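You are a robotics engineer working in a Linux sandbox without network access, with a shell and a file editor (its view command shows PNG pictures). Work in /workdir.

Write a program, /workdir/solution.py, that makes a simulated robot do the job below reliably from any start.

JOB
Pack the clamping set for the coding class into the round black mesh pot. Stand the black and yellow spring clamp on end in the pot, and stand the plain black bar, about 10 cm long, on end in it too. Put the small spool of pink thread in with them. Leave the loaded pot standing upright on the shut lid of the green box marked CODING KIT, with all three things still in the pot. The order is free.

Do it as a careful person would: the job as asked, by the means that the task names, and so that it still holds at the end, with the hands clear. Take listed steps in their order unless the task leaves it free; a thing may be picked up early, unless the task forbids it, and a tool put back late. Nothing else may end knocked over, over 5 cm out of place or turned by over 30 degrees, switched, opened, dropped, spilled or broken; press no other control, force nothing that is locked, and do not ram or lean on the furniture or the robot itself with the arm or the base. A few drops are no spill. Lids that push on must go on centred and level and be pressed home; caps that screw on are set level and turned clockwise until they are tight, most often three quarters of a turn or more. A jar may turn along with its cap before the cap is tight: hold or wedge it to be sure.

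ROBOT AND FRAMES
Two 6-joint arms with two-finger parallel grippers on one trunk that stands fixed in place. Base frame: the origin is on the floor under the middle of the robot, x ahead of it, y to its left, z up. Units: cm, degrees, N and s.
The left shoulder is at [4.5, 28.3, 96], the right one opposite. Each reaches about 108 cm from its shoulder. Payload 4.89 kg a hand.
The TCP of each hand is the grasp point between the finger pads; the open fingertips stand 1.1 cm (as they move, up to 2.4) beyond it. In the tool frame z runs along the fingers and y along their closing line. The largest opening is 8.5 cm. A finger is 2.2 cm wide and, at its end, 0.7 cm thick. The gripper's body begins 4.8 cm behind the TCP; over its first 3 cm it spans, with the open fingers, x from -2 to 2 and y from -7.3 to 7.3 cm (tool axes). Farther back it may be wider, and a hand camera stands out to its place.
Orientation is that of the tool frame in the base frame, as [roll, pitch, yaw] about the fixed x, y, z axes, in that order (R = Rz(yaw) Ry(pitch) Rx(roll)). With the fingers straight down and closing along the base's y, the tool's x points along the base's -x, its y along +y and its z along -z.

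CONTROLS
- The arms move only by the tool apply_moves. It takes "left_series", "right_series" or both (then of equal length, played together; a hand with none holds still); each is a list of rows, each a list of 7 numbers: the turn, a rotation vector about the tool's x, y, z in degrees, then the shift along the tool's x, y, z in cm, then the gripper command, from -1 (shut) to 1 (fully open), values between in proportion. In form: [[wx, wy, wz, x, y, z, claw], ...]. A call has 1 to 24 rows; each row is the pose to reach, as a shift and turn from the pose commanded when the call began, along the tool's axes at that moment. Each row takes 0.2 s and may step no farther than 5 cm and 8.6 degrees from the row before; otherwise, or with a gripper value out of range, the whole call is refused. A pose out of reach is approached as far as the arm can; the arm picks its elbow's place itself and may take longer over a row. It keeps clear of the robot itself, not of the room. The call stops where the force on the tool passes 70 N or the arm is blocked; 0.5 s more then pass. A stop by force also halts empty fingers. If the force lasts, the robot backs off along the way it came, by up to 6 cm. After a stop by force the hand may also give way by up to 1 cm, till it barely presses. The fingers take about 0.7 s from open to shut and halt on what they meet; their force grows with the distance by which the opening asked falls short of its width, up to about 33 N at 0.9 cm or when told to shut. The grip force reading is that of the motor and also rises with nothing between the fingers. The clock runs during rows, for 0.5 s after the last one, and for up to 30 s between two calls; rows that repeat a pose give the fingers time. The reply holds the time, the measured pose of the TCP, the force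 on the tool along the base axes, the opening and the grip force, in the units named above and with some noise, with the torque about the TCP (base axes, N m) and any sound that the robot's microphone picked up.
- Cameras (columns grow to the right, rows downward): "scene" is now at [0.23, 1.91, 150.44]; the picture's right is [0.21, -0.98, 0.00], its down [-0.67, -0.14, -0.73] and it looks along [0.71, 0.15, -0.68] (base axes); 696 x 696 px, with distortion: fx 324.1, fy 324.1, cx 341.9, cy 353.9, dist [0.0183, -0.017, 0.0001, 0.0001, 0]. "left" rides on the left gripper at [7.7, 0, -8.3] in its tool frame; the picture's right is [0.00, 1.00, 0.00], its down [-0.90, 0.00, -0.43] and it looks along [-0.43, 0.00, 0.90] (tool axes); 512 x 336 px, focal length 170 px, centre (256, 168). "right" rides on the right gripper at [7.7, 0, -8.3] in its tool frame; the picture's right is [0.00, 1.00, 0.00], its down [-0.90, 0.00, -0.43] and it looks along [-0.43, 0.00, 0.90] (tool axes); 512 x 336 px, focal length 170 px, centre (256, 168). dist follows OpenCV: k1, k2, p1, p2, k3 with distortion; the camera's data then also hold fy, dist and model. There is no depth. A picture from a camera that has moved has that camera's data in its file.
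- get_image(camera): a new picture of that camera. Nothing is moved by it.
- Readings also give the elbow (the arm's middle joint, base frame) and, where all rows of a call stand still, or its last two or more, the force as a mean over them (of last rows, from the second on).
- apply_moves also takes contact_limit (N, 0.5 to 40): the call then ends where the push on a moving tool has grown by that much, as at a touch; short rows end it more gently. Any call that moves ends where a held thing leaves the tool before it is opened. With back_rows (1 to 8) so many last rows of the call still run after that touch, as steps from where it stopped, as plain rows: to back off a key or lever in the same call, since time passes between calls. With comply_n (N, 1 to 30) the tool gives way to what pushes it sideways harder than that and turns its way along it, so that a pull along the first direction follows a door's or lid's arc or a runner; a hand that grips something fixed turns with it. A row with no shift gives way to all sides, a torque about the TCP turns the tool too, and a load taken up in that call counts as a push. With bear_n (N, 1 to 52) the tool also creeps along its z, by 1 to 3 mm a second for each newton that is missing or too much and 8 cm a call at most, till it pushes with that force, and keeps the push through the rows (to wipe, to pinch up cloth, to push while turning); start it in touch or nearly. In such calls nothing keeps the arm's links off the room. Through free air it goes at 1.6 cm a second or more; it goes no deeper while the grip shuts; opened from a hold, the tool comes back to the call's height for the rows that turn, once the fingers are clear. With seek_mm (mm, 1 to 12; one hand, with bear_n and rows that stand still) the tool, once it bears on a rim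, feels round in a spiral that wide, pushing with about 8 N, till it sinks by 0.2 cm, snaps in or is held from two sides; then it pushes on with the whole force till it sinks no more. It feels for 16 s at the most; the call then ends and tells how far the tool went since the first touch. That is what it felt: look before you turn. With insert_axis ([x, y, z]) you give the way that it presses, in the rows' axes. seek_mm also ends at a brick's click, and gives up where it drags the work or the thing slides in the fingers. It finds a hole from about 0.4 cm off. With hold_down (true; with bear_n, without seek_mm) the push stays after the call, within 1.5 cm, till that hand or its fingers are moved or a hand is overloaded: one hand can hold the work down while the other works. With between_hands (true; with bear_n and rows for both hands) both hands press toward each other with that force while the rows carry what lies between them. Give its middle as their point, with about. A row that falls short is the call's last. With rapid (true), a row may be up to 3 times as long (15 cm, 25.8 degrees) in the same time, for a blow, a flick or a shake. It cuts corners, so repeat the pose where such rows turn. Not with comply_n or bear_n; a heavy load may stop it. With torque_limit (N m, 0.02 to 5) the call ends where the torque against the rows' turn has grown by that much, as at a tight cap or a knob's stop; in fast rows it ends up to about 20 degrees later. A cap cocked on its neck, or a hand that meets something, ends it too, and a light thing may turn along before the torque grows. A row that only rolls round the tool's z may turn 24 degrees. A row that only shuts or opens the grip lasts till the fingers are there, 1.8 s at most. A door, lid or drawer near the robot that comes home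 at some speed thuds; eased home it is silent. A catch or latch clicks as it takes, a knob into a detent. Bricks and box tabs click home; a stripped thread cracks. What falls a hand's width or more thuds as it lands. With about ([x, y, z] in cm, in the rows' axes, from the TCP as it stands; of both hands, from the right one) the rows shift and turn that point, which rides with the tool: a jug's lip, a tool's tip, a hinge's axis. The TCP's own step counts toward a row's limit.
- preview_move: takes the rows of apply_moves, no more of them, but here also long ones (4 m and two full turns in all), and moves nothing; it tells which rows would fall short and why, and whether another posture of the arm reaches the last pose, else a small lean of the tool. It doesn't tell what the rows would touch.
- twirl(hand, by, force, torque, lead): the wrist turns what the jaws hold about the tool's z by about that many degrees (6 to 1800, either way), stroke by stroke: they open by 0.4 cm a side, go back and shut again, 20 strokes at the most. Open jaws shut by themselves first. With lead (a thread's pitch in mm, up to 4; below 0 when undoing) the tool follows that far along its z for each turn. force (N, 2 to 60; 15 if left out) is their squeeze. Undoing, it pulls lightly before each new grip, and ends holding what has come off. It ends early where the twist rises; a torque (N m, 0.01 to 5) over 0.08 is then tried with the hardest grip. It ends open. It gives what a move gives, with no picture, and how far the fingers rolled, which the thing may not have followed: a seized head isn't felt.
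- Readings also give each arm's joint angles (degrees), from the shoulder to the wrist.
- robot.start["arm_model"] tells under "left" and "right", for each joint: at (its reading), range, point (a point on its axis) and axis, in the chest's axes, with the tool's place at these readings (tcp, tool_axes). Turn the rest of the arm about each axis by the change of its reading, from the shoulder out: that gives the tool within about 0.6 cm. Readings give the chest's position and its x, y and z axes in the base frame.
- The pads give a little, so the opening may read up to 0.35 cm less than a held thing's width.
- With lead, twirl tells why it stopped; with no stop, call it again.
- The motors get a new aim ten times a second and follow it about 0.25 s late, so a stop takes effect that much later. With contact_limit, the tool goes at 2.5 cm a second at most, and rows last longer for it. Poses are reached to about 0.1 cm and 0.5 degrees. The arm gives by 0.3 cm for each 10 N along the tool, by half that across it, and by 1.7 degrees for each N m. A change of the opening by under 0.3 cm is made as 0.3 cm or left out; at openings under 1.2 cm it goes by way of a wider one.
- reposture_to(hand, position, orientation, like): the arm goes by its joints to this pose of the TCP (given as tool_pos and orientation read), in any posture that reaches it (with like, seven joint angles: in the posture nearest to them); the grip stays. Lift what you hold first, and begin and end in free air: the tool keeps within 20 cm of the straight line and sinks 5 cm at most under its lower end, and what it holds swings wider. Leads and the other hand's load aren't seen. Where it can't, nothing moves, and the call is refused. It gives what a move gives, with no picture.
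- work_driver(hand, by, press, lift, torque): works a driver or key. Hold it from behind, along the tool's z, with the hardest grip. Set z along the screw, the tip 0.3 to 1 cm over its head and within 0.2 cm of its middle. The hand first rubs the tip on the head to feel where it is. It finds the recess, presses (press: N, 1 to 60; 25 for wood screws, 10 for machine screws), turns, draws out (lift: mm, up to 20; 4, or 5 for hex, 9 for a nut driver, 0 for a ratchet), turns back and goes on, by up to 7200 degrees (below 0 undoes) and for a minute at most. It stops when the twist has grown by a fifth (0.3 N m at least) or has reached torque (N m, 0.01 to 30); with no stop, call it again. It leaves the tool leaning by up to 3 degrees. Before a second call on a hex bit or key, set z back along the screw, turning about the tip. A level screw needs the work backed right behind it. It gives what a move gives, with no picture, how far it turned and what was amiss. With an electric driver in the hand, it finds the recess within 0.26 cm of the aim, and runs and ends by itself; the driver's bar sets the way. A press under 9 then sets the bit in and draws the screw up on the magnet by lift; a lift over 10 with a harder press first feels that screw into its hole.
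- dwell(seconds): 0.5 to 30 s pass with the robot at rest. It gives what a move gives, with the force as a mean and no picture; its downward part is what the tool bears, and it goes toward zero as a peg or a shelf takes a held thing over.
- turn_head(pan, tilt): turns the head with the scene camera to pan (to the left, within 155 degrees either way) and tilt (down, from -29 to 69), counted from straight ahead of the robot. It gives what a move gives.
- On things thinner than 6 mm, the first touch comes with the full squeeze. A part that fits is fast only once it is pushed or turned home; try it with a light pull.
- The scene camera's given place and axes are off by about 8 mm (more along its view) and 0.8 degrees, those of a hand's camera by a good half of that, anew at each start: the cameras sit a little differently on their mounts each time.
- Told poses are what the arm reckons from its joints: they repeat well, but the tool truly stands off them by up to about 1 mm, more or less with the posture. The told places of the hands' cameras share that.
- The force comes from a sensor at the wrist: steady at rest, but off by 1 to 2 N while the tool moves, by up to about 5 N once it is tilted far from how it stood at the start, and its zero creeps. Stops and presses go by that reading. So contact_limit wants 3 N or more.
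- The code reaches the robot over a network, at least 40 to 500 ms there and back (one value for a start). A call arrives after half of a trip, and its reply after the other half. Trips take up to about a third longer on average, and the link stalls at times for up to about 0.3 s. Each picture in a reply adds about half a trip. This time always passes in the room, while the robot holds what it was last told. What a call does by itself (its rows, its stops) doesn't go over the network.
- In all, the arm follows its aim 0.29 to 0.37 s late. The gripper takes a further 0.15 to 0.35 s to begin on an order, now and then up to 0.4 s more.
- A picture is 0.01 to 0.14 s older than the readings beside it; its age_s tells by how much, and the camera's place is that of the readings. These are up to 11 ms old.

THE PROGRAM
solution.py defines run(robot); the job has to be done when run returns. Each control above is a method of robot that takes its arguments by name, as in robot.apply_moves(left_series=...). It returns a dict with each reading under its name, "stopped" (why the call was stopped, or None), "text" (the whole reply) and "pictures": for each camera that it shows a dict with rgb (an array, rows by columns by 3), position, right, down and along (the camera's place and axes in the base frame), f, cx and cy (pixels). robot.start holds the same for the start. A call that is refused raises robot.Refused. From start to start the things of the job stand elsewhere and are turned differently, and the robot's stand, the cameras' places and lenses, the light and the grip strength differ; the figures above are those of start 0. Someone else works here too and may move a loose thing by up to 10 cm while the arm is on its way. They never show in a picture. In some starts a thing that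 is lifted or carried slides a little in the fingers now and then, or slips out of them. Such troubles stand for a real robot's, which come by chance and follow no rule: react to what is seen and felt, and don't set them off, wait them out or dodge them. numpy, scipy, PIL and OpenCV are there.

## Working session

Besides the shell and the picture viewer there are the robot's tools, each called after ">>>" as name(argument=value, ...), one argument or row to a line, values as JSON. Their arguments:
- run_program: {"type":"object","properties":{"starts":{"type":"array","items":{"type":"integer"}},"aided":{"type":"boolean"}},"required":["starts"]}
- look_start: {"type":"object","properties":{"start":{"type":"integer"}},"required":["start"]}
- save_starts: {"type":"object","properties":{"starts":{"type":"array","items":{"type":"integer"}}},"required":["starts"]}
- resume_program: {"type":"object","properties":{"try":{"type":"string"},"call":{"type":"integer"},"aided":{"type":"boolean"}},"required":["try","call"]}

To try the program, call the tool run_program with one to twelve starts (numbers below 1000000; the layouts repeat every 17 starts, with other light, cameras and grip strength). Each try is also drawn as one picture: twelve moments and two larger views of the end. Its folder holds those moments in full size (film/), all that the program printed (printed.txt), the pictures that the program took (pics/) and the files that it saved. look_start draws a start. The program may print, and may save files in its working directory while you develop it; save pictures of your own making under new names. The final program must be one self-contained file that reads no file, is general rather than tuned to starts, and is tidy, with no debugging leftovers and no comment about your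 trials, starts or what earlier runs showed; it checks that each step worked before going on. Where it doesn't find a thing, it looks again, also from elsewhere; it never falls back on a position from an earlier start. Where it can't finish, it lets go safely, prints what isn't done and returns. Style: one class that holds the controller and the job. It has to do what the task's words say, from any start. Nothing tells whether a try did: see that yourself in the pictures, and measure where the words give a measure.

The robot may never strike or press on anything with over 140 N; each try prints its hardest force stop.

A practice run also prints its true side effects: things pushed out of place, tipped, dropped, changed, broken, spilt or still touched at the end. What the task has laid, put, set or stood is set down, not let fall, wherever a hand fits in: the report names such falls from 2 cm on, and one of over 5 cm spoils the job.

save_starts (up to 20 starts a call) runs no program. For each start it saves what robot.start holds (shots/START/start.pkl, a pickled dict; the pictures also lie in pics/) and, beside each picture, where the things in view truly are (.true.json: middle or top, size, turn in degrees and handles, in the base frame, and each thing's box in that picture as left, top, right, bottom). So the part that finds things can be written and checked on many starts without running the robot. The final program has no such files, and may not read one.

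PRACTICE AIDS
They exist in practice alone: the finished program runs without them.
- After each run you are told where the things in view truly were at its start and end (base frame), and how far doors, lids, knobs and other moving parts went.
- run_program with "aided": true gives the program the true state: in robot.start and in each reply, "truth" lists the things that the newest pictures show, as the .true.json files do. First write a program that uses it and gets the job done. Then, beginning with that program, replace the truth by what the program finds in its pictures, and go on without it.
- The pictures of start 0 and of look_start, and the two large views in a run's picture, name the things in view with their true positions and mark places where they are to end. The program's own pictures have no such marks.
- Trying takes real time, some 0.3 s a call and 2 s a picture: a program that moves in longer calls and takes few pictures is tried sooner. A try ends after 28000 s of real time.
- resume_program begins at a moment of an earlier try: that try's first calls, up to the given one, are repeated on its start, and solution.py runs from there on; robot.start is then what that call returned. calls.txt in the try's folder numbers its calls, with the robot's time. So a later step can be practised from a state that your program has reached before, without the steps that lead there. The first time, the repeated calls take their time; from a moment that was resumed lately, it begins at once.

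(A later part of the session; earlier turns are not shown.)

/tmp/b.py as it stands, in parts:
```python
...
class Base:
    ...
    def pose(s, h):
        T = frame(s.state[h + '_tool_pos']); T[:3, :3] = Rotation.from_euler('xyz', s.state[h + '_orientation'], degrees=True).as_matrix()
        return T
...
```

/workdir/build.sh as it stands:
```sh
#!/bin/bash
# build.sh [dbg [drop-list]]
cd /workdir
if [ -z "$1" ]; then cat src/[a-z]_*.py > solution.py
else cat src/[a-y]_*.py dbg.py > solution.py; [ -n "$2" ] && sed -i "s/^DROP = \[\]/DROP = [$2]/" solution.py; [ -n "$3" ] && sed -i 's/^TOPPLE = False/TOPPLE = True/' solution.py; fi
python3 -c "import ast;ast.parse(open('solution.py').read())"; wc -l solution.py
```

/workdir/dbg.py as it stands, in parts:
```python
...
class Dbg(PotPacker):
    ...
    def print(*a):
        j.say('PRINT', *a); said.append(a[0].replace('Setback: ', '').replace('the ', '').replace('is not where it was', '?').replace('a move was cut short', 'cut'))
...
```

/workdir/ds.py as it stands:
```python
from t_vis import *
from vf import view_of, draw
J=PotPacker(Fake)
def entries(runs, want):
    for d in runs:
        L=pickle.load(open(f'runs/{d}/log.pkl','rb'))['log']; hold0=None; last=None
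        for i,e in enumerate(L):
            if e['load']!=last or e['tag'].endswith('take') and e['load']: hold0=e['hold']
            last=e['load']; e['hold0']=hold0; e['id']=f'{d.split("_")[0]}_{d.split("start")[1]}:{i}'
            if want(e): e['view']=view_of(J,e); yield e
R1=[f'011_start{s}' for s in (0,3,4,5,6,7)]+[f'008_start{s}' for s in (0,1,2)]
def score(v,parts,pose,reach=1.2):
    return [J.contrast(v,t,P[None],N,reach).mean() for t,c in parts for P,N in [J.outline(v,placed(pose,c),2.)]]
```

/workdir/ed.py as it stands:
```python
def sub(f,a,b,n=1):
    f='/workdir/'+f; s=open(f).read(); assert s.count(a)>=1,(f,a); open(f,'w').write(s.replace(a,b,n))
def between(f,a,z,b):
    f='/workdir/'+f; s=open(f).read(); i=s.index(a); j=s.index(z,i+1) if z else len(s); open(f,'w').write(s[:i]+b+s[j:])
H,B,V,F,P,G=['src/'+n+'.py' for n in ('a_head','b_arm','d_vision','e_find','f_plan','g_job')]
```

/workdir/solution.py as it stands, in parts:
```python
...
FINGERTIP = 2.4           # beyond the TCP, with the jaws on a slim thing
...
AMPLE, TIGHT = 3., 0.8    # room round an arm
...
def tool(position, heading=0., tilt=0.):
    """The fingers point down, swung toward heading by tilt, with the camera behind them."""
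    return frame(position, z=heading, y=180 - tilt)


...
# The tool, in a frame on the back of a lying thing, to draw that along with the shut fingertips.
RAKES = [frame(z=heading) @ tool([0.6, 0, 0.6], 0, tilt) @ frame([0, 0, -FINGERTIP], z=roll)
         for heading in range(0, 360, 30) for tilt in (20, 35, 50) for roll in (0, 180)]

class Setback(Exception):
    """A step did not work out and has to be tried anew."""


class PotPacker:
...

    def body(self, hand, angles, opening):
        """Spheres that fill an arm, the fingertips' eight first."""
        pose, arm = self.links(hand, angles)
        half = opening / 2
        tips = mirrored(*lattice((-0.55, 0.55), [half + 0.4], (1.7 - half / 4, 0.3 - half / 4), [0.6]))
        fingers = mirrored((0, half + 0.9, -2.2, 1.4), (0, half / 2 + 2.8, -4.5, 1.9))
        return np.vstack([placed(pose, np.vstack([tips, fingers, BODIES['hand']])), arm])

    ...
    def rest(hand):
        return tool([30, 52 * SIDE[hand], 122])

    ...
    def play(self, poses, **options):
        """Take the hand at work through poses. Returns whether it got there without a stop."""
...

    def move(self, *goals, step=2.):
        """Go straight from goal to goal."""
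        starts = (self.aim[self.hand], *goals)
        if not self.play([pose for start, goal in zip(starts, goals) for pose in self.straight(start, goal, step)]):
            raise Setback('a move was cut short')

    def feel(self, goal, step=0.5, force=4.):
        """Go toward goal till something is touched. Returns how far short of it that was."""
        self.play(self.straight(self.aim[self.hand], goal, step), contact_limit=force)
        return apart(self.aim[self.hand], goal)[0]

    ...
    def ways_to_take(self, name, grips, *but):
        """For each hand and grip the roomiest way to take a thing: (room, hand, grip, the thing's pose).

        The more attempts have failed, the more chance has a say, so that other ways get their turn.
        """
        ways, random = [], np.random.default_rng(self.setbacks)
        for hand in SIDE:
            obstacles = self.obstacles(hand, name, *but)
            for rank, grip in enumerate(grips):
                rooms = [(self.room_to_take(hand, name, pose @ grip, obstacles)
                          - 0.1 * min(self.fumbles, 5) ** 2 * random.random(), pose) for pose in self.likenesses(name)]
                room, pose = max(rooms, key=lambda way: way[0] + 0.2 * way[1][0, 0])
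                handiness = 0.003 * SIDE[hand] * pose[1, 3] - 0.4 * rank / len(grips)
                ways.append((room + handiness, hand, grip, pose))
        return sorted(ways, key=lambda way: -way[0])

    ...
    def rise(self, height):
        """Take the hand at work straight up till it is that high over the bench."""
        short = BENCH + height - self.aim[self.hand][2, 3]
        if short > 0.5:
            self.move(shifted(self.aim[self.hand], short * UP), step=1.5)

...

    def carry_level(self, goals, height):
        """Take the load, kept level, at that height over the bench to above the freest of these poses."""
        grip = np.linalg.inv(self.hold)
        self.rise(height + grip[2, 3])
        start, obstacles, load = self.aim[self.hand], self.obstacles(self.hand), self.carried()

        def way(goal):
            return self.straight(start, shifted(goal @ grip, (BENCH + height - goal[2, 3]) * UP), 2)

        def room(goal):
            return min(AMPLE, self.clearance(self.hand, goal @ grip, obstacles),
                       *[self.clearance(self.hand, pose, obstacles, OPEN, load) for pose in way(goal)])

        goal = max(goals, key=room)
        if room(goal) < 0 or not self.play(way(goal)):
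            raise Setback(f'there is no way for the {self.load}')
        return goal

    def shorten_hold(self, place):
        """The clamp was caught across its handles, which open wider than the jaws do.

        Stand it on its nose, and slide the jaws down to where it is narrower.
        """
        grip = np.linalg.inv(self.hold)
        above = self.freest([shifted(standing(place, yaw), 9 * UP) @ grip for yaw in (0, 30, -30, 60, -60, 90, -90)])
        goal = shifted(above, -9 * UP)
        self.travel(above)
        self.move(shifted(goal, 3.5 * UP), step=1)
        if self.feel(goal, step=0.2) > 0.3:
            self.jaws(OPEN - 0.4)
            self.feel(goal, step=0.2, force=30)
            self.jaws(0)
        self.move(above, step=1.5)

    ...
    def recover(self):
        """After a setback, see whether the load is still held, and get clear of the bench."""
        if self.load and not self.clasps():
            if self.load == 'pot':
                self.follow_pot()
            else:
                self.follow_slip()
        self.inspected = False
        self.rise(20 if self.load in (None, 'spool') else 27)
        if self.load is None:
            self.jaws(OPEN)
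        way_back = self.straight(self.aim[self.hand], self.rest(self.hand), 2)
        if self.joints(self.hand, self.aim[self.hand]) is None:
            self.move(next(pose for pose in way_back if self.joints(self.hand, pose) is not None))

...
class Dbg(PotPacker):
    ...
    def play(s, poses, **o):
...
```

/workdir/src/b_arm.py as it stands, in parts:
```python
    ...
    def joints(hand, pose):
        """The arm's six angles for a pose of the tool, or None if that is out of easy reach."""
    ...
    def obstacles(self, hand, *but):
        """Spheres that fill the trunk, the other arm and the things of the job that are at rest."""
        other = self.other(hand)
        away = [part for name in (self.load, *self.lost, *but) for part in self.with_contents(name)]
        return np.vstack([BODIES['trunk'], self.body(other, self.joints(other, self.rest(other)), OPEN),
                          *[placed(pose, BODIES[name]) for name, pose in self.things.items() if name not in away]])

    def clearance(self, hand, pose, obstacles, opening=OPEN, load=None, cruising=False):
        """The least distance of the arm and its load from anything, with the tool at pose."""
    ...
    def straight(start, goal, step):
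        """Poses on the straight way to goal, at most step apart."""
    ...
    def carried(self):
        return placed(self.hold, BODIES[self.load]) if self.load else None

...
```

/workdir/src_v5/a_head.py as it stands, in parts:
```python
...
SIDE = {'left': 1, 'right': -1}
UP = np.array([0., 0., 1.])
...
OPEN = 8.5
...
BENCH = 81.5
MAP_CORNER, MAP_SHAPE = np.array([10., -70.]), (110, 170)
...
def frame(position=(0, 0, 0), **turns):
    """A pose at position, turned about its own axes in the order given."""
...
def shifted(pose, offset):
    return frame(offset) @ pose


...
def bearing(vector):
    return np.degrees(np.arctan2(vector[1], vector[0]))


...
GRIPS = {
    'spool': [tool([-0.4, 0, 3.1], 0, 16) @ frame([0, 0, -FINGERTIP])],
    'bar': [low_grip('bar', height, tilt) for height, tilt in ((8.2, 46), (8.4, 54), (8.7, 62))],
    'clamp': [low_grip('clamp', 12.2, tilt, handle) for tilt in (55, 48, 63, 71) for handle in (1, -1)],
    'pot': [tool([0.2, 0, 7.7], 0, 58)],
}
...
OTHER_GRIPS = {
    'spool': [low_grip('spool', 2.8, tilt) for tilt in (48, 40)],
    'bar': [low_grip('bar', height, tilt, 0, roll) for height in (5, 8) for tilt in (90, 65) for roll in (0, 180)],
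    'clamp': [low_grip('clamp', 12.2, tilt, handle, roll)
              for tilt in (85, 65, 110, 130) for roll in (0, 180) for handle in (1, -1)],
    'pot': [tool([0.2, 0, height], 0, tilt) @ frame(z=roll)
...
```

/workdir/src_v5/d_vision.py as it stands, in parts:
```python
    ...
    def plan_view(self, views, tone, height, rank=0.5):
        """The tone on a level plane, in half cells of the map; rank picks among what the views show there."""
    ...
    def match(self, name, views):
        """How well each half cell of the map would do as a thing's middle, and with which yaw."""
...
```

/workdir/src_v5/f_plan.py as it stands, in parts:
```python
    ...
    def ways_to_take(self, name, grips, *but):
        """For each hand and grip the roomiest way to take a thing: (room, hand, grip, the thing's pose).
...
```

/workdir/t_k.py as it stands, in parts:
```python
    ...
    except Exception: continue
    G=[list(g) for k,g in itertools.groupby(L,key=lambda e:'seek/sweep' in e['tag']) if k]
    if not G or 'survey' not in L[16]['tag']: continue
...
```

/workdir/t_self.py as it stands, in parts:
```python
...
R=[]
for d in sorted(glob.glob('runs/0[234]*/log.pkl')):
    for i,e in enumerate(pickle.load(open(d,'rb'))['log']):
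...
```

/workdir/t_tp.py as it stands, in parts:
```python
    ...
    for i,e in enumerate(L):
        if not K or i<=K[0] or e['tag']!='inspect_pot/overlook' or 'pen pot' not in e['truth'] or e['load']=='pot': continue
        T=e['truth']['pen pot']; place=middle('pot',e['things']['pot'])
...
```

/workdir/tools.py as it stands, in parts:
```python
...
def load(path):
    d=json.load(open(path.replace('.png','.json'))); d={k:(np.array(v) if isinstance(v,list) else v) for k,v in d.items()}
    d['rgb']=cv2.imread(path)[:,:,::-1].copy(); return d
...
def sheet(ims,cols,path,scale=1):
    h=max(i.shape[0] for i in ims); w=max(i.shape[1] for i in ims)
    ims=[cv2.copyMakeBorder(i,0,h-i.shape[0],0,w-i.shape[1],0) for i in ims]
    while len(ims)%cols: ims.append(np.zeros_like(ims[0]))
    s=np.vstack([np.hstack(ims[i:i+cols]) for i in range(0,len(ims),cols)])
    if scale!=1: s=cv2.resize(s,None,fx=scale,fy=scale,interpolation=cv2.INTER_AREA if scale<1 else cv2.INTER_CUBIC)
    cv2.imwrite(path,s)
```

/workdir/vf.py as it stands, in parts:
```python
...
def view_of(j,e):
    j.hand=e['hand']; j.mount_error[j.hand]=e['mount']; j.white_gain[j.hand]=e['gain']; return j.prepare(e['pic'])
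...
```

```bash
cd /workdir && ./build.sh > /dev/null; grep -E "fit bar" runs/043_start97/trace.txt | sed -n 1,9p | sed 's/, /,/g' | cut -c1-120; cat > t_97.py <<'EOF'
from ds import *
np.set_printoptions(suppress=True,linewidth=150,precision=1)
D=pickle.load(open('runs/043_start97/log.pkl','rb')); L=D['log']; J.room=D['room'].astype(float); J.bare=D['bare']; J.lid=D['lid']
def at(i):
    e=L[i]; J.hand=e['hand']; J.things=dict(e['things']); J.packed=list(e['packed']); J.load=e['load']; J.hold=e['hold']; J.aim[J.hand]=e['aim']; return e
e=at(82); print(e['hand'],e['aim'][:3,3],bearing(e['aim'][:3,2]),J.joints(J.hand,e['aim']), 'clamp heading',bearing(J.things['clamp'][:3,0]))
grip=np.linalg.inv(J.hold); h=J.lid[2]-BENCH+3.5; start=shifted(e['aim'],(BENCH+h+grip[2,3]-e['aim'][2,3])*UP); ob=J.obstacles(J.hand)
for turn in (0,15,30,45,-15,-30):
    goal=frame(J.lid,z=-SIDE[J.hand]*turn); W=J.straight(start,shifted(goal@grip,3.5*UP),2)
    print(turn,np.array([J.clearance(J.hand,p,ob,OPEN,J.carried()) for p in W[::3]]))
print(np.array([J.joints(J.hand,p) if J.joints(J.hand,p) is not None else np.zeros(6) for p in W[::4]]))
e=at(80); print([(round(w[0],1),w[1],round(bearing(w[3][:3,0]))) for w in J.ways_to_take('pot',GRIPS['pot'])])
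e=at(36); J.things['bar']=e['fits'][-1][4]; print([(round(w[0],1),w[1]) for w in J.ways_to_take('bar',GRIPS['bar'])],[(round(w[0],1),w[1]) for w in J.ways_to_take('bar',OTHER_GRIPS['bar'])][:4])
EOF
python3 t_97.py; python3 vf.py 3 043_start97 x4,55 24 36 60
```

```text
  98.1   fit bar 0/1 found [1.0,0.73] m 0.48 moved [1.24,2.13] err [-0.13,0.2,0.0] 
 100.4   fit bar 0/1 found [1.0,0.78] m 0.51 moved [0.09,0.08] err [-0.07,0.14,0.0] 
 143.4   fit bar 0/1 found [1.0,0.7] m 0.51 moved [0.85,1.93] err [0.06,0.08,0.0] 
 145.2   fit bar 0/1 found [1.0,0.67] m 0.53 moved [0.06,0.04] err [0.03,0.13,0.0] 
 197.3   fit bar 0/1 found [1.0,0.7] m 0.52 moved [0.44,2.08] err [0.01,0.1,0.0] 
 199.2   fit bar 0/1 found [1.0,0.67] m 0.53 moved [0.05,0.06] err [0.0,0.15,0.0] 
 251.0   fit bar 0/1 found [1.0,0.7] m 0.53 moved [0.56,1.9] err [-0.0,0.06,0.0] 
 252.8   fit bar 0/1 found [1.0,0.7] m 0.52 moved [0.04,0.02] err [0.02,0.09,0.0] 
 258.6   fit bar 0/1 found [0.98,0.7] m 0.49 moved [0.15,0.04] err [-0.1,0.17,0.0] 
right [ 58.7  -5.5 103.2] -57.23216857368952 [ 40.9  29.1  83.3  99.6 147.1 105.1] clamp heading -77.23216857368952
0 [ 2.  -1.2  0.2  3.6  2.5  2.6  3.5]
15 [ 1.7 -1.3  2.2  3.7  2.5  2.7  3.5]
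30 [ 1.3 -1.   4.8  3.6  2.5  2.6  3.5]
45 [ 1.  -0.3  7.9  3.6  2.5  2.6  3.5]
-15 [ 2.4 -0.8 -1.1  1.2  2.5  2.7 -inf]
-30 [ 2.8 -0.  -1.2 -1.   0.5 -inf -inf]
[[ 40.1  25.9  66.4  83.  147.5 101. ]
 [ 36.9  31.9  60.8  97.6 147.9  84.3]
 [ 33.9  39.7  51.4 109.1 146.1  68.6]
 [ 31.2  50.1  35.7 114.7 142.7  55.2]
 [  0.    0.    0.    0.    0.    0. ]]
[(np.float64(3.0), 'right', -57), (np.float64(3.0), 'left', -47)]
[(np.float64(-0.1), 'right'), (np.float64(-0.1), 'right'), (np.float64(-0.1), 'right'), (np.float64(-0.2), 'left'), (np.float64(-0.2), 'left'), (np.float64(-0.3), 'left')] [(np.float64(-0.3), 'right'), (np.float64(-0.4), 'right'), (np.float64(-0.5), 'left'), (np.float64(-0.5), 'left')]
```

View /workdir/v/a.png

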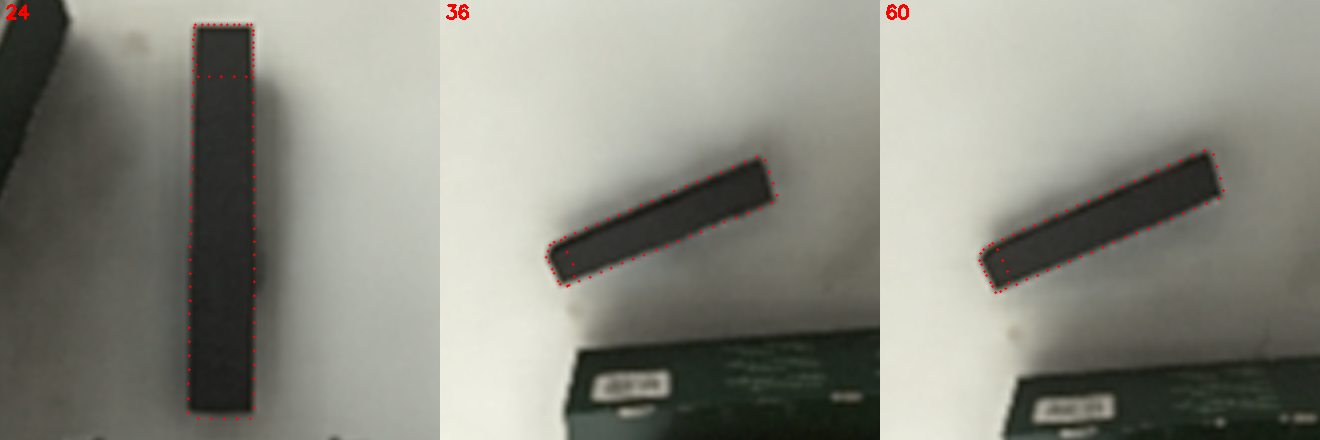

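```bash
cd /workdir && cat > e1.py <<'EOF'
from ed import *
f=[x for x in (H,B) if 'def body(self' in open(x).read()][0]
between(H,"RAKES = [","\n\nclass Setback","""RAKES = [frame(z=heading) @ tool([0.6, 0, 0.6], 0, 50) @ frame([0, 0, -FINGERTIP], z=roll)
         for heading in range(0, 360, 20) for roll in (0, 180)]
""")
between(f,"    def move(self, *goals","    def feel(",'''    def through(self, *goals, step=2.):
        """Poses that take the hand at work straight from goal to goal."""
        starts = (self.aim[self.hand], *goals)
        return [pose for start, goal in zip(starts, goals) for pose in self.straight(start, goal, step)]

    def move(self, *goals, step=2.):
        if not self.play(self.through(*goals, step=step)):
            raise Setback('a move was cut short')

''')
sub(f,"self.play(self.straight(self.aim[self.hand], goal, step), contact_limit=force)","self.play(self.through(goal, step=step), contact_limit=force)")
sub(G,"way_back = self.straight(self.aim[self.hand], self.rest(self.hand), 2)","way_back = self.through(self.rest(self.hand))")
between(G,"    def carry_level(","    def shorten_hold",'''    def carry_level(self, goals, height):
        """Take the load at that height over the bench to above the freest of these poses, and return that one.

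        It is kept level, unless the wrist needs it to lean a little on the way.
        """
        grip = np.linalg.inv(self.hold)
        self.rise(height + grip[2, 3])
        start, obstacles, load = self.aim[self.hand], self.obstacles(self.hand), self.carried()

        def way(goal, lean):
            end = shifted(goal @ grip, (BENCH + height - goal[2, 3]) * UP)
            return self.through(start @ frame(y=lean), end @ frame(y=lean), end) if lean else self.through(end)

        def room(goal, lean):
            return min(AMPLE, self.clearance(self.hand, goal @ grip, obstacles),
                       *[self.clearance(self.hand, pose, obstacles, OPEN, load) for pose in way(goal, lean)])

        for lean in (0, 8, -8):
            goal = max(goals, key=lambda goal: room(goal, lean))
            if room(goal, lean) > 0:
                if not self.play(way(goal, lean)):
                    raise Setback('a move was cut short')
                return goal
        self.stopgap, self.fumbles = True, self.fumbles + 2
        raise Setback(f'there is no way for the {self.load}')

''')
sub(P,"handiness = 0.003 * SIDE[hand] * pose[1, 3] - 0.4 * rank / len(grips)","handiness = SIDE[hand] * (0.003 * pose[1, 3] - 0.2 * pose[1, 0]) - 0.4 * rank / len(grips)")
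EOF
python3 e1.py; ./build.sh; awk 'length>120' solution.py; cat >> t_97.py <<'EOF'
e=at(82); J.rise=lambda h:0; J.aim[J.hand]=start; J.play=lambda P:print(len(P),min(J.clearance(J.hand,p,ob,OPEN,J.carried()) for p in P)) or True
print(bearing(J.carry_level([frame(J.lid,z=t) for t in (0,15,30,45,-15)],h)[:3,0]))
EOF
python3 t_97.py | tail -4; sed -n '/has slipped/,$p' runs/043_start96/trace.txt | sed 's/, /,/g; s/spool:[^p]*//; s/bar:.*//; s/inspect_pot\/overlook/insp/' | cut -c1-130 | head -34; grep -B4 "has slipped" runs/043_start96/trace.txt | cut -c1-250
```

```text
1408 solution.py
[(np.float64(3.1), 'left', -47), (np.float64(2.8), 'right', -57)]
[(np.float64(-0.1), 'right'), (np.float64(-0.1), 'right'), (np.float64(-0.1), 'right'), (np.float64(-0.2), 'left'), (np.float64(-0.2), 'left'), (np.float64(-0.3), 'left')] [(np.float64(-0.3), 'right'), (np.float64(-0.4), 'right'), (np.float64(-0.5), 'left'), (np.float64(-0.5), 'left')]
23 1.9806906779482916
0.0
 338.5 PRINT Setback: the pot has slipped out.
 339.9 PIC 47 recover/follow_pot pot:[72.7,-1.5,85.4] t91 z80.5 
 339.9   fit pot 0/1 found [0.03,0.2,0.19] m 0.04 moved [0.84,0.0] err [17.06,7.6,26.5] NONE
 365.0 PIC 48 put_aside pot:[72.7,-1.5,85.4] t91 z80.5 
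 371.7   STOP left touch short [-0.16,0.19,3.78] F [-1.5,-0.9,1.3] op 5.52 z 83.78
 382.0 PRINT Setback: the pot is not where it was.
 383.9 PRINT Setback: the pot is not where it was.
 385.0 PRINT Setback: the pot is not where it was.
 404.3 search pot [38.0,71.0,86.4] true [72.7,-1.5,85.4] 91
 412.5 PIC 58 insp pot:[72.7,-1.5,85.4] t91 z80.5 
 412.5   fit pot 3/13 found [0.0,0.63,0.31] m 0.13 moved [0.08,0.54] err [-28.67,64.73,0.1] NONE
 412.5   fit pot 1/2 found [0.15,0.38,0.32] m 0.1 moved [0.07,0.0] err [-30.11,64.87,1.0] NONE
 412.5 PRINT Setback: the pot is not where it was.
 420.7 PIC 59 insp pot:[72.7,-1.5,85.4] t91 z80.5 
 420.7   fit pot 0/13 found [0.4,0.0,0.16] m 0.06 moved [0.16,0.69] err [-34.86,72.58,0.1] NONE
 420.7   fit pot 1/2 found [0.32,0.12,0.31] m 0.09 moved [0.06,0.0] err [-34.64,61.77,1.0] NONE
 420.7 PRINT Setback: the pot is not where it was.
 430.3 PIC 60 insp pot:[72.7,-1.5,85.4] t91 z80.5 
 430.3   fit pot 3/13 found [0.0,0.61,0.33] m 0.12 moved [0.04,0.78] err [-28.19,65.49,0.1] NONE
 430.3   fit pot 1/2 found [0.16,0.39,0.31] m 0.1 moved [0.16,0.0] err [-29.95,66.19,1.0] NONE
 430.3 PRINT Setback: the pot is not where it was.
 454.4 search pot [72.5,57.0,86.4] true [72.7,-1.5,85.4] 91
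 460.4 PIC 70 insp pot:[72.7,-1.5,85.4] t91 z80.5 
 460.4   fit pot 2/3 found [0.0,0.5,0.37] m 0.16 moved [0.16,1.09] err [4.3,69.42,0.1] NONE
 460.4   fit pot 1/2 found [0.77,0.13,0.46] m 0.18 moved [0.23,0.0] err [4.55,70.49,1.0] NONE
 460.4 PRINT Setback: the pot is not where it was.
 466.9 PIC 71 insp pot:[72.7,-1.5,85.4] t91 z80.5 
 466.9   fit pot 0/1 found [0.48,0.0,0.23] m 0.03 moved [2.84,3.61] err [-2.99,58.22,0.1] NONE
 466.9   fit pot 1/2 found [0.68,0.21,0.54] m 0.2 moved [0.07,0.0] err [4.73,70.0,1.0] NONE
 466.9 PRINT Setback: the pot is not where it was.
 473.9 PIC 72 insp pot:[72.7,-1.5,85.4] t91 z80.5 
 473.9   fit pot 2/4 found [0.43,0.0,0.36] m 0.15 moved [0.21,0.49] err [4.57,69.96,0.1] NONE
 473.9   fit pot 1/2 found [0.65,0.04,0.37] m 0.15 moved [0.02,0.0] err [4.55,68.69,1.0] NONE
 473.9 PRINT Setback: the pot is not where it was.
 320.7   grip 7.85 21.1
 324.9 PIC 46 shelve/take_pot/take spool:[60.7, 1.4, 98.0] t0 z95.9 pot:[59.2, 2.9, 100.4] t0 z95.5 bar:[60.7, 4.0, 100.9] t90 z95.9 clamp:[58.1, 0.6, 103.6] t85 z95.9
 330.3   STOP left  short [0.0, 0.0, 0.0] F [-1.6, -1.2, 0.4] op 5.69 z 118.2 heard: thud NOWHY [0.0, 0.0] [34.4, 9.4, 0.0, 103.1, 165.7, 117.9, 19.3] , -53.5]|right_elbow: [-7.71, -22.49, 131.21]|left joints allow a turn about the tool's z of: [190.
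 337.3   STOP left touch short [-0.04, -0.04, 5.77] F [0.1, -0.5, 1.1] op 5.52 z 117.97
 338.5 PRINT Setback: the pot has slipped out.
```

```bash
cd /workdir && cat > t_ps.py <<'EOF'
from ds import *
import glob
def cases():
    for d in sorted(glob.glob('runs/0[234]*/log.pkl')):
        tr=open(d.replace('log.pkl','trace.txt')).read()
        if tr.count('search pot')<2: continue
        D=pickle.load(open(d,'rb')); L=D['log']
        first=[view_of(J,e) for e in L if e['tag'].startswith('survey/sweep')]
        groups=[list(g) for k,g in itertools.groupby(L,key=lambda e:e['tag']) if k=='seek/sweep']
        import re
        times=[float(m) for m in re.findall(r'(\d+\.\d) search pot',tr)][1:]
        n=0
        for g in groups:
            if any(abs(g[-1]['time']-t)<0.6 for t in times) and n<2:
                T={}
                for e in g: T.update(e['truth'])
                if 'pen pot' not in T: continue
                n+=1; yield dict(id=d[5:-8],room=D['room'],bare=D['bare'],first=[(e['pic'],e['hand'],e['mount'],e['gain']) for e in L if e['tag'].startswith('survey/sweep')],now=[(e['pic'],e['hand'],e['mount'],e['gain']) for e in g],T=T,things=g[0]['things'],packed=g[0]['packed'],load=g[0]['load'],things0=[e for e in L if 'survey' not in e['tag']][0]['things'])
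C=list(cases()); pickle.dump(C,open('potcases.pkl','wb'))
for c in C: print(c['id'],c['T']['pen pot']['centre'],c['T']['pen pot']['tilt'],np.round(c['things']['pot'][:2,3]),c['packed'])
EOF
python3 t_ps.py; cat > t_ps2.py <<'EOF'
from ds import *
C=pickle.load(open('potcases.pkl','rb'))
def V(P): return [view_of(J,dict(pic=p,hand=h,mount=m,gain=g)) for p,h,m,g in P]
def load(c):
    J.room=c['room'].astype(float); J.bare=c['bare']; J.first_views=V(c['first']); J.things=dict(c['things']); J.packed=list(c['packed']); J.load=c['load']; J.lost=['pot']; J.pot_fell=True; J.doubted['pot']=[]
    return V(c['now'])
if __name__=='__main__':
    out=[]
    for k in map(int,sys.argv[1:]):
        c=C[k]; v=load(c); a=J.plan_view(J.first_views,'dark',3); b=J.plan_view(v,'dark',3); s=J.match('pot',v)[0]
        t=(np.array(c['T']['pen pot']['centre'][:2])-MAP_CORNER)*2
        for m in (1-a,1-b,2*s):
            im=cv2.cvtColor((np.clip(m,0,1)*255).astype(np.uint8),8); cv2.circle(im,(int(t[1]),int(t[0])),16,(0,0,255),1); out.append(np.ascontiguousarray(im[40:200][::-1,::-1]))
    sheet(out,3,'v/a.png',1.4)
EOF
```

```text
020_start1 [70.4, -13.6, 85.4] 90 [70. -4.] ['spool', 'bar']
020_start1 [70.4, -13.6, 85.4] 90 [109. -40.] ['spool', 'bar']
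024_start49 [73.4, -5.2, 86.4] 0 [74. -5.] ['spool']
024_start49 [73.4, -5.2, 86.4] 0 [ 68. -40.] ['spool']
025_start48 [51.2, 22.8, 4.9] 0 [66.  3.] ['spool', 'bar']
025_start48 [51.2, 22.8, 4.9] 0 [78. 52.] ['spool', 'bar']
025_start51 [71.5, 0.7, 85.4] 91 [74. -3.] []
025_start51 [71.5, 0.7, 85.4] 91 [39. 60.] []
030_start62 [57.9, 4.1, 86.4] 0 [58.  4.] ['spool', 'bar']
043_start96 [72.7, -1.5, 85.4] 91 [90.  6.] ['spool', 'bar']
043_start96 [72.7, -1.5, 85.4] 91 [38. 71.] ['spool', 'bar']
```

```bash
cd /workdir && ls src && wc -l src/*.py && cat build.sh && cat src/g_job.py
```

```text
a_head.py
b_arm.py
d_vision.py
e_find.py
f_plan.py
g_job.py
z_tail.py
  245 src/a_head.py
  181 src/b_arm.py
  233 src/d_vision.py
  196 src/e_find.py
  146 src/f_plan.py
  403 src/g_job.py
    4 src/z_tail.py
 1408 total
#!/bin/bash
# build.sh [dbg [drop-list]]
cd /workdir
if [ -z "$1" ]; then cat src/[a-z]_*.py > solution.py
else cat src/[a-y]_*.py dbg.py > solution.py; [ -n "$2" ] && sed -i "s/^DROP = \[\]/DROP = [$2]/" solution.py; [ -n "$3" ] && sed -i 's/^TOPPLE = False/TOPPLE = True/' solution.py; fi
python3 -c "import ast;ast.parse(open('solution.py').read())"; wc -l solution.py

    # ------------------------------------------------------------------ handling

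    def rise(self, height):
        """Take the hand at work straight up till it is that high over the bench."""
        short = BENCH + height - self.aim[self.hand][2, 3]
        if short > 0.5:
            self.move(shifted(self.aim[self.hand], short * UP), step=1.5)

    def clasps(self):
        self.state = self.robot.dwell(seconds=0.5)
        return abs(self.state[self.hand + '_opening'] - self.width) < 0.5

    def check_grip(self):
        if not self.clasps():
            raise Setback(f'the {self.load} has slipped out')

    def take(self, name, hand, grip, pose, stopgap=False):
        """Close the hand on a thing, measuring it on the way in, and lift it."""
        self.things[name] = pose
        self.fumbles += 1
        self.use(hand)
        self.jaws(OPEN)
        near = grip @ frame([0, 0, -APPROACH[name]])
        self.travel(self.freest([shifted(pose @ near @ frame([0, 0, -back]), (up + self.setbacks % 3) * UP)
                                 for back, up in ((5, 5), (2, 8), (0, 12), (0, 5), (-APPROACH[name], 9))]))
        self.confirm(self.look(), name, 0.8)
        self.opening[hand] = max(SPREAD[name], CLEAR_VIEW)
        self.move(self.things[name] @ near)
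        self.confirm(self.look(), name, 0.3)
        self.opening[hand] = SPREAD[name]
        self.move(self.things[name] @ near)
        self.width = WIDTH[name]
        if self.feel(self.things[name] @ grip, force=5) < 0.5:
            self.jaws(0)
        if self.opening[hand] > 0 or not self.clasps():
            self.jaws(SPREAD[name])
            self.move(self.things[name] @ near, step=1)
            if self.fumbles % 3 == 0:
                self.miss(name)
            raise Setback(f'the jaws did not close on the {name}')
        self.load, self.hold, self.stopgap = name, np.linalg.inv(self.aim[hand]) @ self.things[name], stopgap
        self.doubted[name], self.fumbles = [], 0
        self.inspected &= name == 'spool'    # that is small enough to leave the pot in view later on
        self.move(shifted(self.aim[hand], LIFT * UP), step=1.5)
        self.check_hold(self.look())

    def check_hold(self, view):
        """See how the load sits in the fingers. The clamp always settles a little; it or the bar may have swung."""
        self.check_grip()
        name, hand = self.load, self.aim[self.hand]
        if name not in ('bar', 'clamp') or self.width != WIDTH[name]:
            return
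        pose, pads = hand @ self.hold, frame([0, 0, FINGERTIP - 0.7])
        pivot = shifted(pose, (hand @ pads - pose)[:3, 3])
        spread = (0.1, 0.15, 0.3, 2, 5, 2) if name == 'clamp' else (0.03, 0.05, 0.3, 0.3, 5, 0.3)
        guesses = [(pose, pivot, spread if name == 'clamp' else np.zeros(6))]
        for swing in range(-84, 85, 12):
            guesses.append((hand @ pads @ frame(y=swing) @ np.linalg.inv(pads) @ self.hold, pivot, spread))
        seen = self.best_fit(view, name, guesses, 0.15, 0.45 if name == 'clamp' else (0.8, 0.62))
        if seen is not None:
            self.hold = np.linalg.inv(hand) @ seen
            if self.hold[2, 0] < 0:
                self.hold = self.hold @ frame(z=180)

    def release(self):
        """Open the jaws just enough, and draw the fingers back."""
        name, self.load = self.load, None
        self.note(name, self.aim[self.hand] @ self.hold)
        self.inspected = False
        self.jaws(WIDTH[name] + SLACK[name] if self.width == WIDTH[name] else OPEN)
        back, up = RETREAT[name] if self.width == WIDTH[name] else (0, 6)
        self.move(shifted(self.aim[self.hand] @ frame([0, 0, -back]), up * UP), step=1)

    def set_down(self, pose, doubt):
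        """Lower the load from above till it rests, within doubt of pose, and let go of it."""
        goal = pose @ np.linalg.inv(self.hold)
        self.move(shifted(goal, doubt * UP), step=1)
        if self.feel(shifted(goal, -doubt * UP), step=0.2) < 0.1:
            raise Setback(f'there is nothing under the {self.load}')
        self.check_grip()
        self.release()

    def carry_level(self, goals, height):
        """Take the load at that height over the bench to above the freest of these poses, and return that one.

        It is kept level, unless the wrist needs it to lean a little on the way.
        """
        grip = np.linalg.inv(self.hold)
        self.rise(height + grip[2, 3])
        start, obstacles, load = self.aim[self.hand], self.obstacles(self.hand), self.carried()

        def way(goal, lean):
            end = shifted(goal @ grip, (BENCH + height - goal[2, 3]) * UP)
            return self.through(start @ frame(y=lean), end @ frame(y=lean), end) if lean else self.through(end)

        def room(goal, lean):
            return min(AMPLE, self.clearance(self.hand, goal @ grip, obstacles),
                       *[self.clearance(self.hand, pose, obstacles, OPEN, load) for pose in way(goal, lean)])

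        for lean in (0, 8, -8):
            goal = max(goals, key=lambda goal: room(goal, lean))
            if room(goal, lean) > 0:
                if not self.play(way(goal, lean)):
                    raise Setback('a move was cut short')
                return goal
        self.stopgap, self.fumbles = True, self.fumbles + 2
        raise Setback(f'there is no way for the {self.load}')

    def shorten_hold(self, place):
        """The clamp was caught across its handles, which open wider than the jaws do.

        Stand it on its nose, and slide the jaws down to where it is narrower.
        """
        grip = np.linalg.inv(self.hold)
        above = self.freest([shifted(standing(place, yaw), 9 * UP) @ grip for yaw in (0, 30, -30, 60, -60, 90, -90)])
        goal = shifted(above, -9 * UP)
        self.travel(above)
        self.move(shifted(goal, 3.5 * UP), step=1)
        if self.feel(goal, step=0.2) > 0.3:
            self.jaws(OPEN - 0.4)
            self.feel(goal, step=0.2, force=30)
            self.jaws(0)
        self.move(above, step=1.5)

    def put_aside(self):
        """Leave the load in an open place on the bench."""
        name = self.load
        at_rest, let_go = self.open_place()
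        if self.width != WIDTH[name]:
            self.shorten_hold(middle(name, at_rest))
        if name == 'pot' and upright(self.aim[self.hand] @ self.hold):
            self.carry_level([let_go], LIFT)
        else:
            self.travel(shifted(let_go, (FLAT + 3) * UP) @ np.linalg.inv(self.hold))
        self.check_hold(self.look())
        self.set_down(let_go, 2.5)
        self.note(name, at_rest)

    def rake(self, name):
        """Draw a lying thing that there is no room to take out into the open, and have it looked for anew."""
        room, hand, touch, pull = self.way_to_rake(name)
        if room < -1.5 or upright(self.things[name]):
            self.miss(name)
        self.use(hand)
        self.jaws(0)
        self.travel(shifted(touch, LIFT * UP))
        self.lost.append(name)
        if self.feel(shifted(touch, 1.5 * UP)) + self.feel(shifted(touch, -1 * UP), step=0.2) < 2:
            self.move(shifted(self.aim[hand], -0.3 * UP))
            self.feel(shifted(self.aim[hand], pull), force=15)
        self.recover()

    def make_room(self, name):
        """Move a thing that is awkward to get at, or else a neighbour that is in the way, to an open place."""
        def way(thing, *but):
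            return self.ways_to_take(thing, (GRIPS if upright(self.things[thing]) else OTHER_GRIPS)[thing], *but)[0]

        self.overlook(name)
        self.setbacks += 1
        for other in sorted(set(LENGTH) - {*self.packed, *self.lost}, key=lambda thing: (thing != name, thing)):
            room, *how = way(other)
            if min(room, way(name, other)[0]) > -0.3:
                return self.take(other, *how, stopgap=True)
        self.rake(name)

    # ------------------------------------------------------------------ the job

    def inspect_pot(self):
        """See that the pot stands in its place, and whether what was last put in or was lost is in it."""
        view = self.overlook('pot')
        self.pot_fell = False
        if not upright(self.things['pot']):
            self.lost, self.packed = self.lost + self.packed, []
        if self.load:
            self.check_hold(view)
        for name in ('spool', 'clamp') if self.load is None and upright(self.things['pot']) else ():
            inside = name in self.packed + self.lost and self.find_in_pot(view, name)
            if inside and name in self.lost:
                self.lost.remove(name)
                self.packed.append(name)
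            elif not inside and self.packed[-1:] == [name]:
                self.packed.remove(name)
                self.miss(name)
        self.inspected = True

    def lower_spool(self, slot):
        """Lower the spool toward its slot as far as the fingers reach into the pot."""
        goal = slot @ np.linalg.inv(self.hold)
        goal = shifted(goal, (BENCH + POT_HEIGHT - REACH_IN - placed(goal, [0, 0, FINGERTIP])[2]) * UP)
        if self.feel(shifted(goal, 1.2 * UP)) + self.feel(goal, step=0.2, force=3) > 1.8:
            raise Setback('the spool does not go into the pot')

    def lower_to_floor(self, slot):
        """Lower the load till it stands on the floor of the pot, in its slot or as near to that as it will go.

        If that has failed time and again, it may come to stand on a spool that lies there.
        """
        away = -np.sign(slot[:3, 1] @ (middle('spool', self.things['spool']) - slot[:3, 3]))
        outward = np.sign(slot[:3, 0] @ (slot - self.things['pot'])[:3, 3])
        height = LENGTH['spool'] + 1.2
        doubt = 3.3 if len(self.barred[self.load]) > 3 else 1.5 if self.load == 'bar' else 1.2
        for out, aside in NUDGES[self.load]:
            goal = slot @ frame([out * outward, aside * away, 0]) @ np.linalg.inv(self.hold)
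            if (self.feel(shifted(goal, height * UP)) < 0.6 and self.feel(shifted(goal, doubt * UP)) < 0.3
                    and self.feel(shifted(goal, -1.2 * UP), step=0.2) < doubt + 1):
                return
            self.check_grip()
            self.move(shifted(self.aim[self.hand], 1.5 * UP), step=1)
            height = self.aim[self.hand][2, 3] - goal[2, 3]
        raise Setback(f'the {self.load} does not get to the floor of the pot')

    def present(self, pose):
        """Bring the load to beside pose and look at it, and at the pot. Returns whether it is held as before."""
        goal, before = pose @ np.linalg.inv(self.hold), self.hold
        self.travel(self.freest([goal @ frame([0, aside, 0]) for aside in (6, -6, 0)]))
        view = self.look()
        self.check_hold(view)
        if self.in_sight(self.project(view, self.things['pot'][:3, 3] + ring(POT_RADIUS, 0, POT_HEIGHT))).all():
            self.confirm(view, 'pot', 0.4)
        return apart(before, self.hold)[1] < 12

    def insert(self, name, slot):
        """Stand the load in the pot, and see that it is inside before letting go."""
        inside = np.linalg.inv(self.things['pot']) @ slot
        above = shifted(inside, -0.25 * inside[:3, 3] * [1, 1, 0] + (POT_HEIGHT + 1.5) * UP)
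        if not self.present(self.things['pot'] @ above):
            self.setbacks += 1
            return
        self.barred[name].append(inside)
        self.move(self.things['pot'] @ above @ np.linalg.inv(self.hold), step=1)
        if self.feel(shifted(self.aim[self.hand], -3 * UP)) > 0.5:
            raise Setback(f'the {name} has caught on the rim')
        (self.lower_spool if name == 'spool' else self.lower_to_floor)(self.things['pot'] @ inside)
        view = self.look()
        self.check_grip()
        if name == 'clamp':
            self.check_hold(view)
        if not (self.glimpse_pot(view)
                and np.linalg.norm((self.aim[self.hand] @ self.hold - self.things['pot'])[:2, 3]) < POT_BORE):
            raise Setback(f'the {name} has missed the pot')
        self.barred[name] = []
        self.packed.append(name)
        self.release()

    def pack(self, name):
        """Take the next step toward having a thing in the pot."""
        toppled = name == 'spool' and not self.load and not upright(self.things[name])
        way = None if toppled else self.plan(name)
        if self.load and way:
            self.insert(name, way[3])
        elif self.load:
            self.stopgap = True
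            raise Setback(f'there is no room over the pot with the {name} held like that')
        elif way:
            self.take(name, *way[:3])
        else:
            self.make_room(name if toppled or self.ways_to_take(name, GRIPS[name])[0][0] <= TIGHT else 'pot')

    def take_pot(self, stopgap):
        """Lift the pot. The map is coarse, so a tight way is felt out in the end if there is no other."""
        room, *way = self.ways_to_take('pot', GRIPS['pot'])[0]
        if room < -0.4 * self.fumbles:
            self.fumbles += 1
            raise Setback('there is no room to take the pot')
        self.take('pot', *way, stopgap)

    def spool_in_way(self):
        """Whether the spool has come to lie across the middle of the pot, with nothing else in there yet."""
        if self.packed != ['spool'] or upright(self.things['spool']):
            return False
        return abs((self.things['spool'] - self.things['pot'])[:3, 3] @ self.things['spool'][:3, 1]) < 1.1

    def tip_pot(self):
        """Tip the pot a little so that the spool rolls to its wall, the far one by choice, and stand it back."""
        self.take_pot(stopgap=True)
        self.tips += 1
        level, axis = self.aim[self.hand], self.things['spool'][:3, 2]
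        pivot = frame(level[:3, 3], z=bearing(axis) % 180)
        self.move(self.freest([pivot @ frame(x=angle) @ np.linalg.inv(pivot) @ level for angle in (24, -24)]),
                  level, step=0.7)
        self.set_down(self.things['pot'], 2.5)

    def shelve(self):
        """Take the next step toward having the loaded pot on the lid."""
        if self.load is None:
            self.take_pot(stopgap=False)
        goals = [frame(self.lid, z=-SIDE[self.hand] * turn) for turn in (0, 15, 30, 45, -15)]
        self.set_down(self.carry_level(goals, self.lid[2] - BENCH + 3.5), 2.5)

    def shelved(self):
        return 'pot' in self.things and self.load is None and self.things['pot'][2, 3] > BENCH + FLAT

    def check_shelved(self):
        """Draw back from the lid, and see that the pot stands there with the clamp's handles up."""
        seen = False
        for offset in ((0, 0, 0), (-2, 0, 5), (-2, 0, 5)):
            self.move(shifted(self.aim[self.hand], offset))
            if not seen:
                view = self.look()
                seen = self.glimpse_pot(view) and self.find_in_pot(view, 'clamp')
        if not seen:
            raise Setback('the loaded pot is not to be seen standing on the lid')

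    def advance(self):
        """Take the next step of the job."""
        left = [name for name in ORDER if name not in self.packed]
        if self.room is None:
            self.survey()
        elif 'pot' in self.lost:
            self.seek('pot')
        elif self.load and self.stopgap:
            self.put_aside()
        elif not self.inspected and self.load != 'pot':
            self.inspect_pot()
        elif self.load is None and not upright(self.things['pot']):
            self.make_room('pot')
        elif self.lost:
            self.seek(self.lost[0])
        elif self.load is None and self.tips < 2 and self.spool_in_way():
            self.tip_pot()
        elif left:
            self.pack(left[0])
        else:
            self.shelve()

    def follow_slip(self):
        """Take note that the load has fallen."""
        name, self.load = self.load, None
        place = middle(name, self.aim[self.hand] @ self.hold)
        self.fell_at_pot = np.linalg.norm((place - self.things['pot'][:3, 3])[:2]) < 2 * POT_RADIUS
        self.note(name, shifted(self.things[name], (place - middle(name, self.things[name])) * [1, 1, 0]))
        self.lost.append(name)

    def follow_pot(self):
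        """The pot has slipped. After a short fall it stands there; else the fingers may have caught the clamp."""
        pose = self.aim[self.hand] @ self.hold
        height, pose = pose[2, 3], standing(pose[:3, 3], bearing(self.things['pot'][:3, 0]))
        ground = self.lid[2] if height > self.lid[2] - 1 else BENCH
        self.note('pot', shifted(pose, (ground - BENCH) * UP))
        if height < ground + 6:
            seen = self.refine(self.look(), 'pot', 0.8)
            if seen is not None and apart(seen, self.things['pot'])[0] < 3:
                self.hold = np.linalg.inv(self.aim[self.hand]) @ seen
                return self.release()
        self.note('pot', pose)
        self.load, self.pot_fell, self.fell_at_pot = None, True, True
        if 'clamp' in self.packed and self.state[self.hand + '_opening'] > 1:
            self.packed.remove('clamp')
            self.load, self.hold, self.stopgap = 'clamp', self.hold @ frame([0, 0, -4.3]), True
            self.width = self.state[self.hand + '_opening']
            self.move(shifted(self.aim[self.hand], 6 * UP))

    def recover(self):
        """After a setback, see whether the load is still held, and get clear of the bench."""
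        if self.load and not self.clasps():
            if self.load == 'pot':
                self.follow_pot()
            else:
                self.follow_slip()
        self.inspected = False
        self.rise(20 if self.load in (None, 'spool') else 27)
        if self.load is None:
            self.jaws(OPEN)
        way_back = self.through(self.rest(self.hand))
        if self.joints(self.hand, self.aim[self.hand]) is None:
            self.move(next(pose for pose in way_back if self.joints(self.hand, pose) is not None))

    def unload(self):
        if self.load:
            self.put_aside()

    def unload_here(self):
        """Leave a load that there was no better place for on whatever is under it."""
        here = self.aim[self.hand]
        if self.load and self.feel(shifted(here, (BENCH - here[2, 3]) * UP)) > 0.5:
            self.release()

    def park(self):
        self.rise(20)
        for hand in SIDE:
            self.use(hand)

    def attempt(self, step):
        """Returns whether a step went off without a setback."""
        try:
            step()
        except (Setback, self.robot.Refused) as setback:
            print(f'Setback: {setback}.')
            self.setbacks += 1
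            return False
        return True

    def run(self):
        while not self.shelved() and self.setbacks <= PATIENCE:
            if not self.attempt(self.advance) and not self.attempt(self.recover):
                self.attempt(self.recover)
        undone = [f'the {name} is not in the pot' for name in ORDER if name not in self.packed]
        if not (self.shelved() and self.attempt(self.check_shelved)):
            undone.append('the pot does not stand on the lid')
        for step in (self.unload, self.unload_here, self.park):
            self.attempt(step)
        print(f'Not done: {"; ".join(undone)}.' if undone else 'Done.')
```

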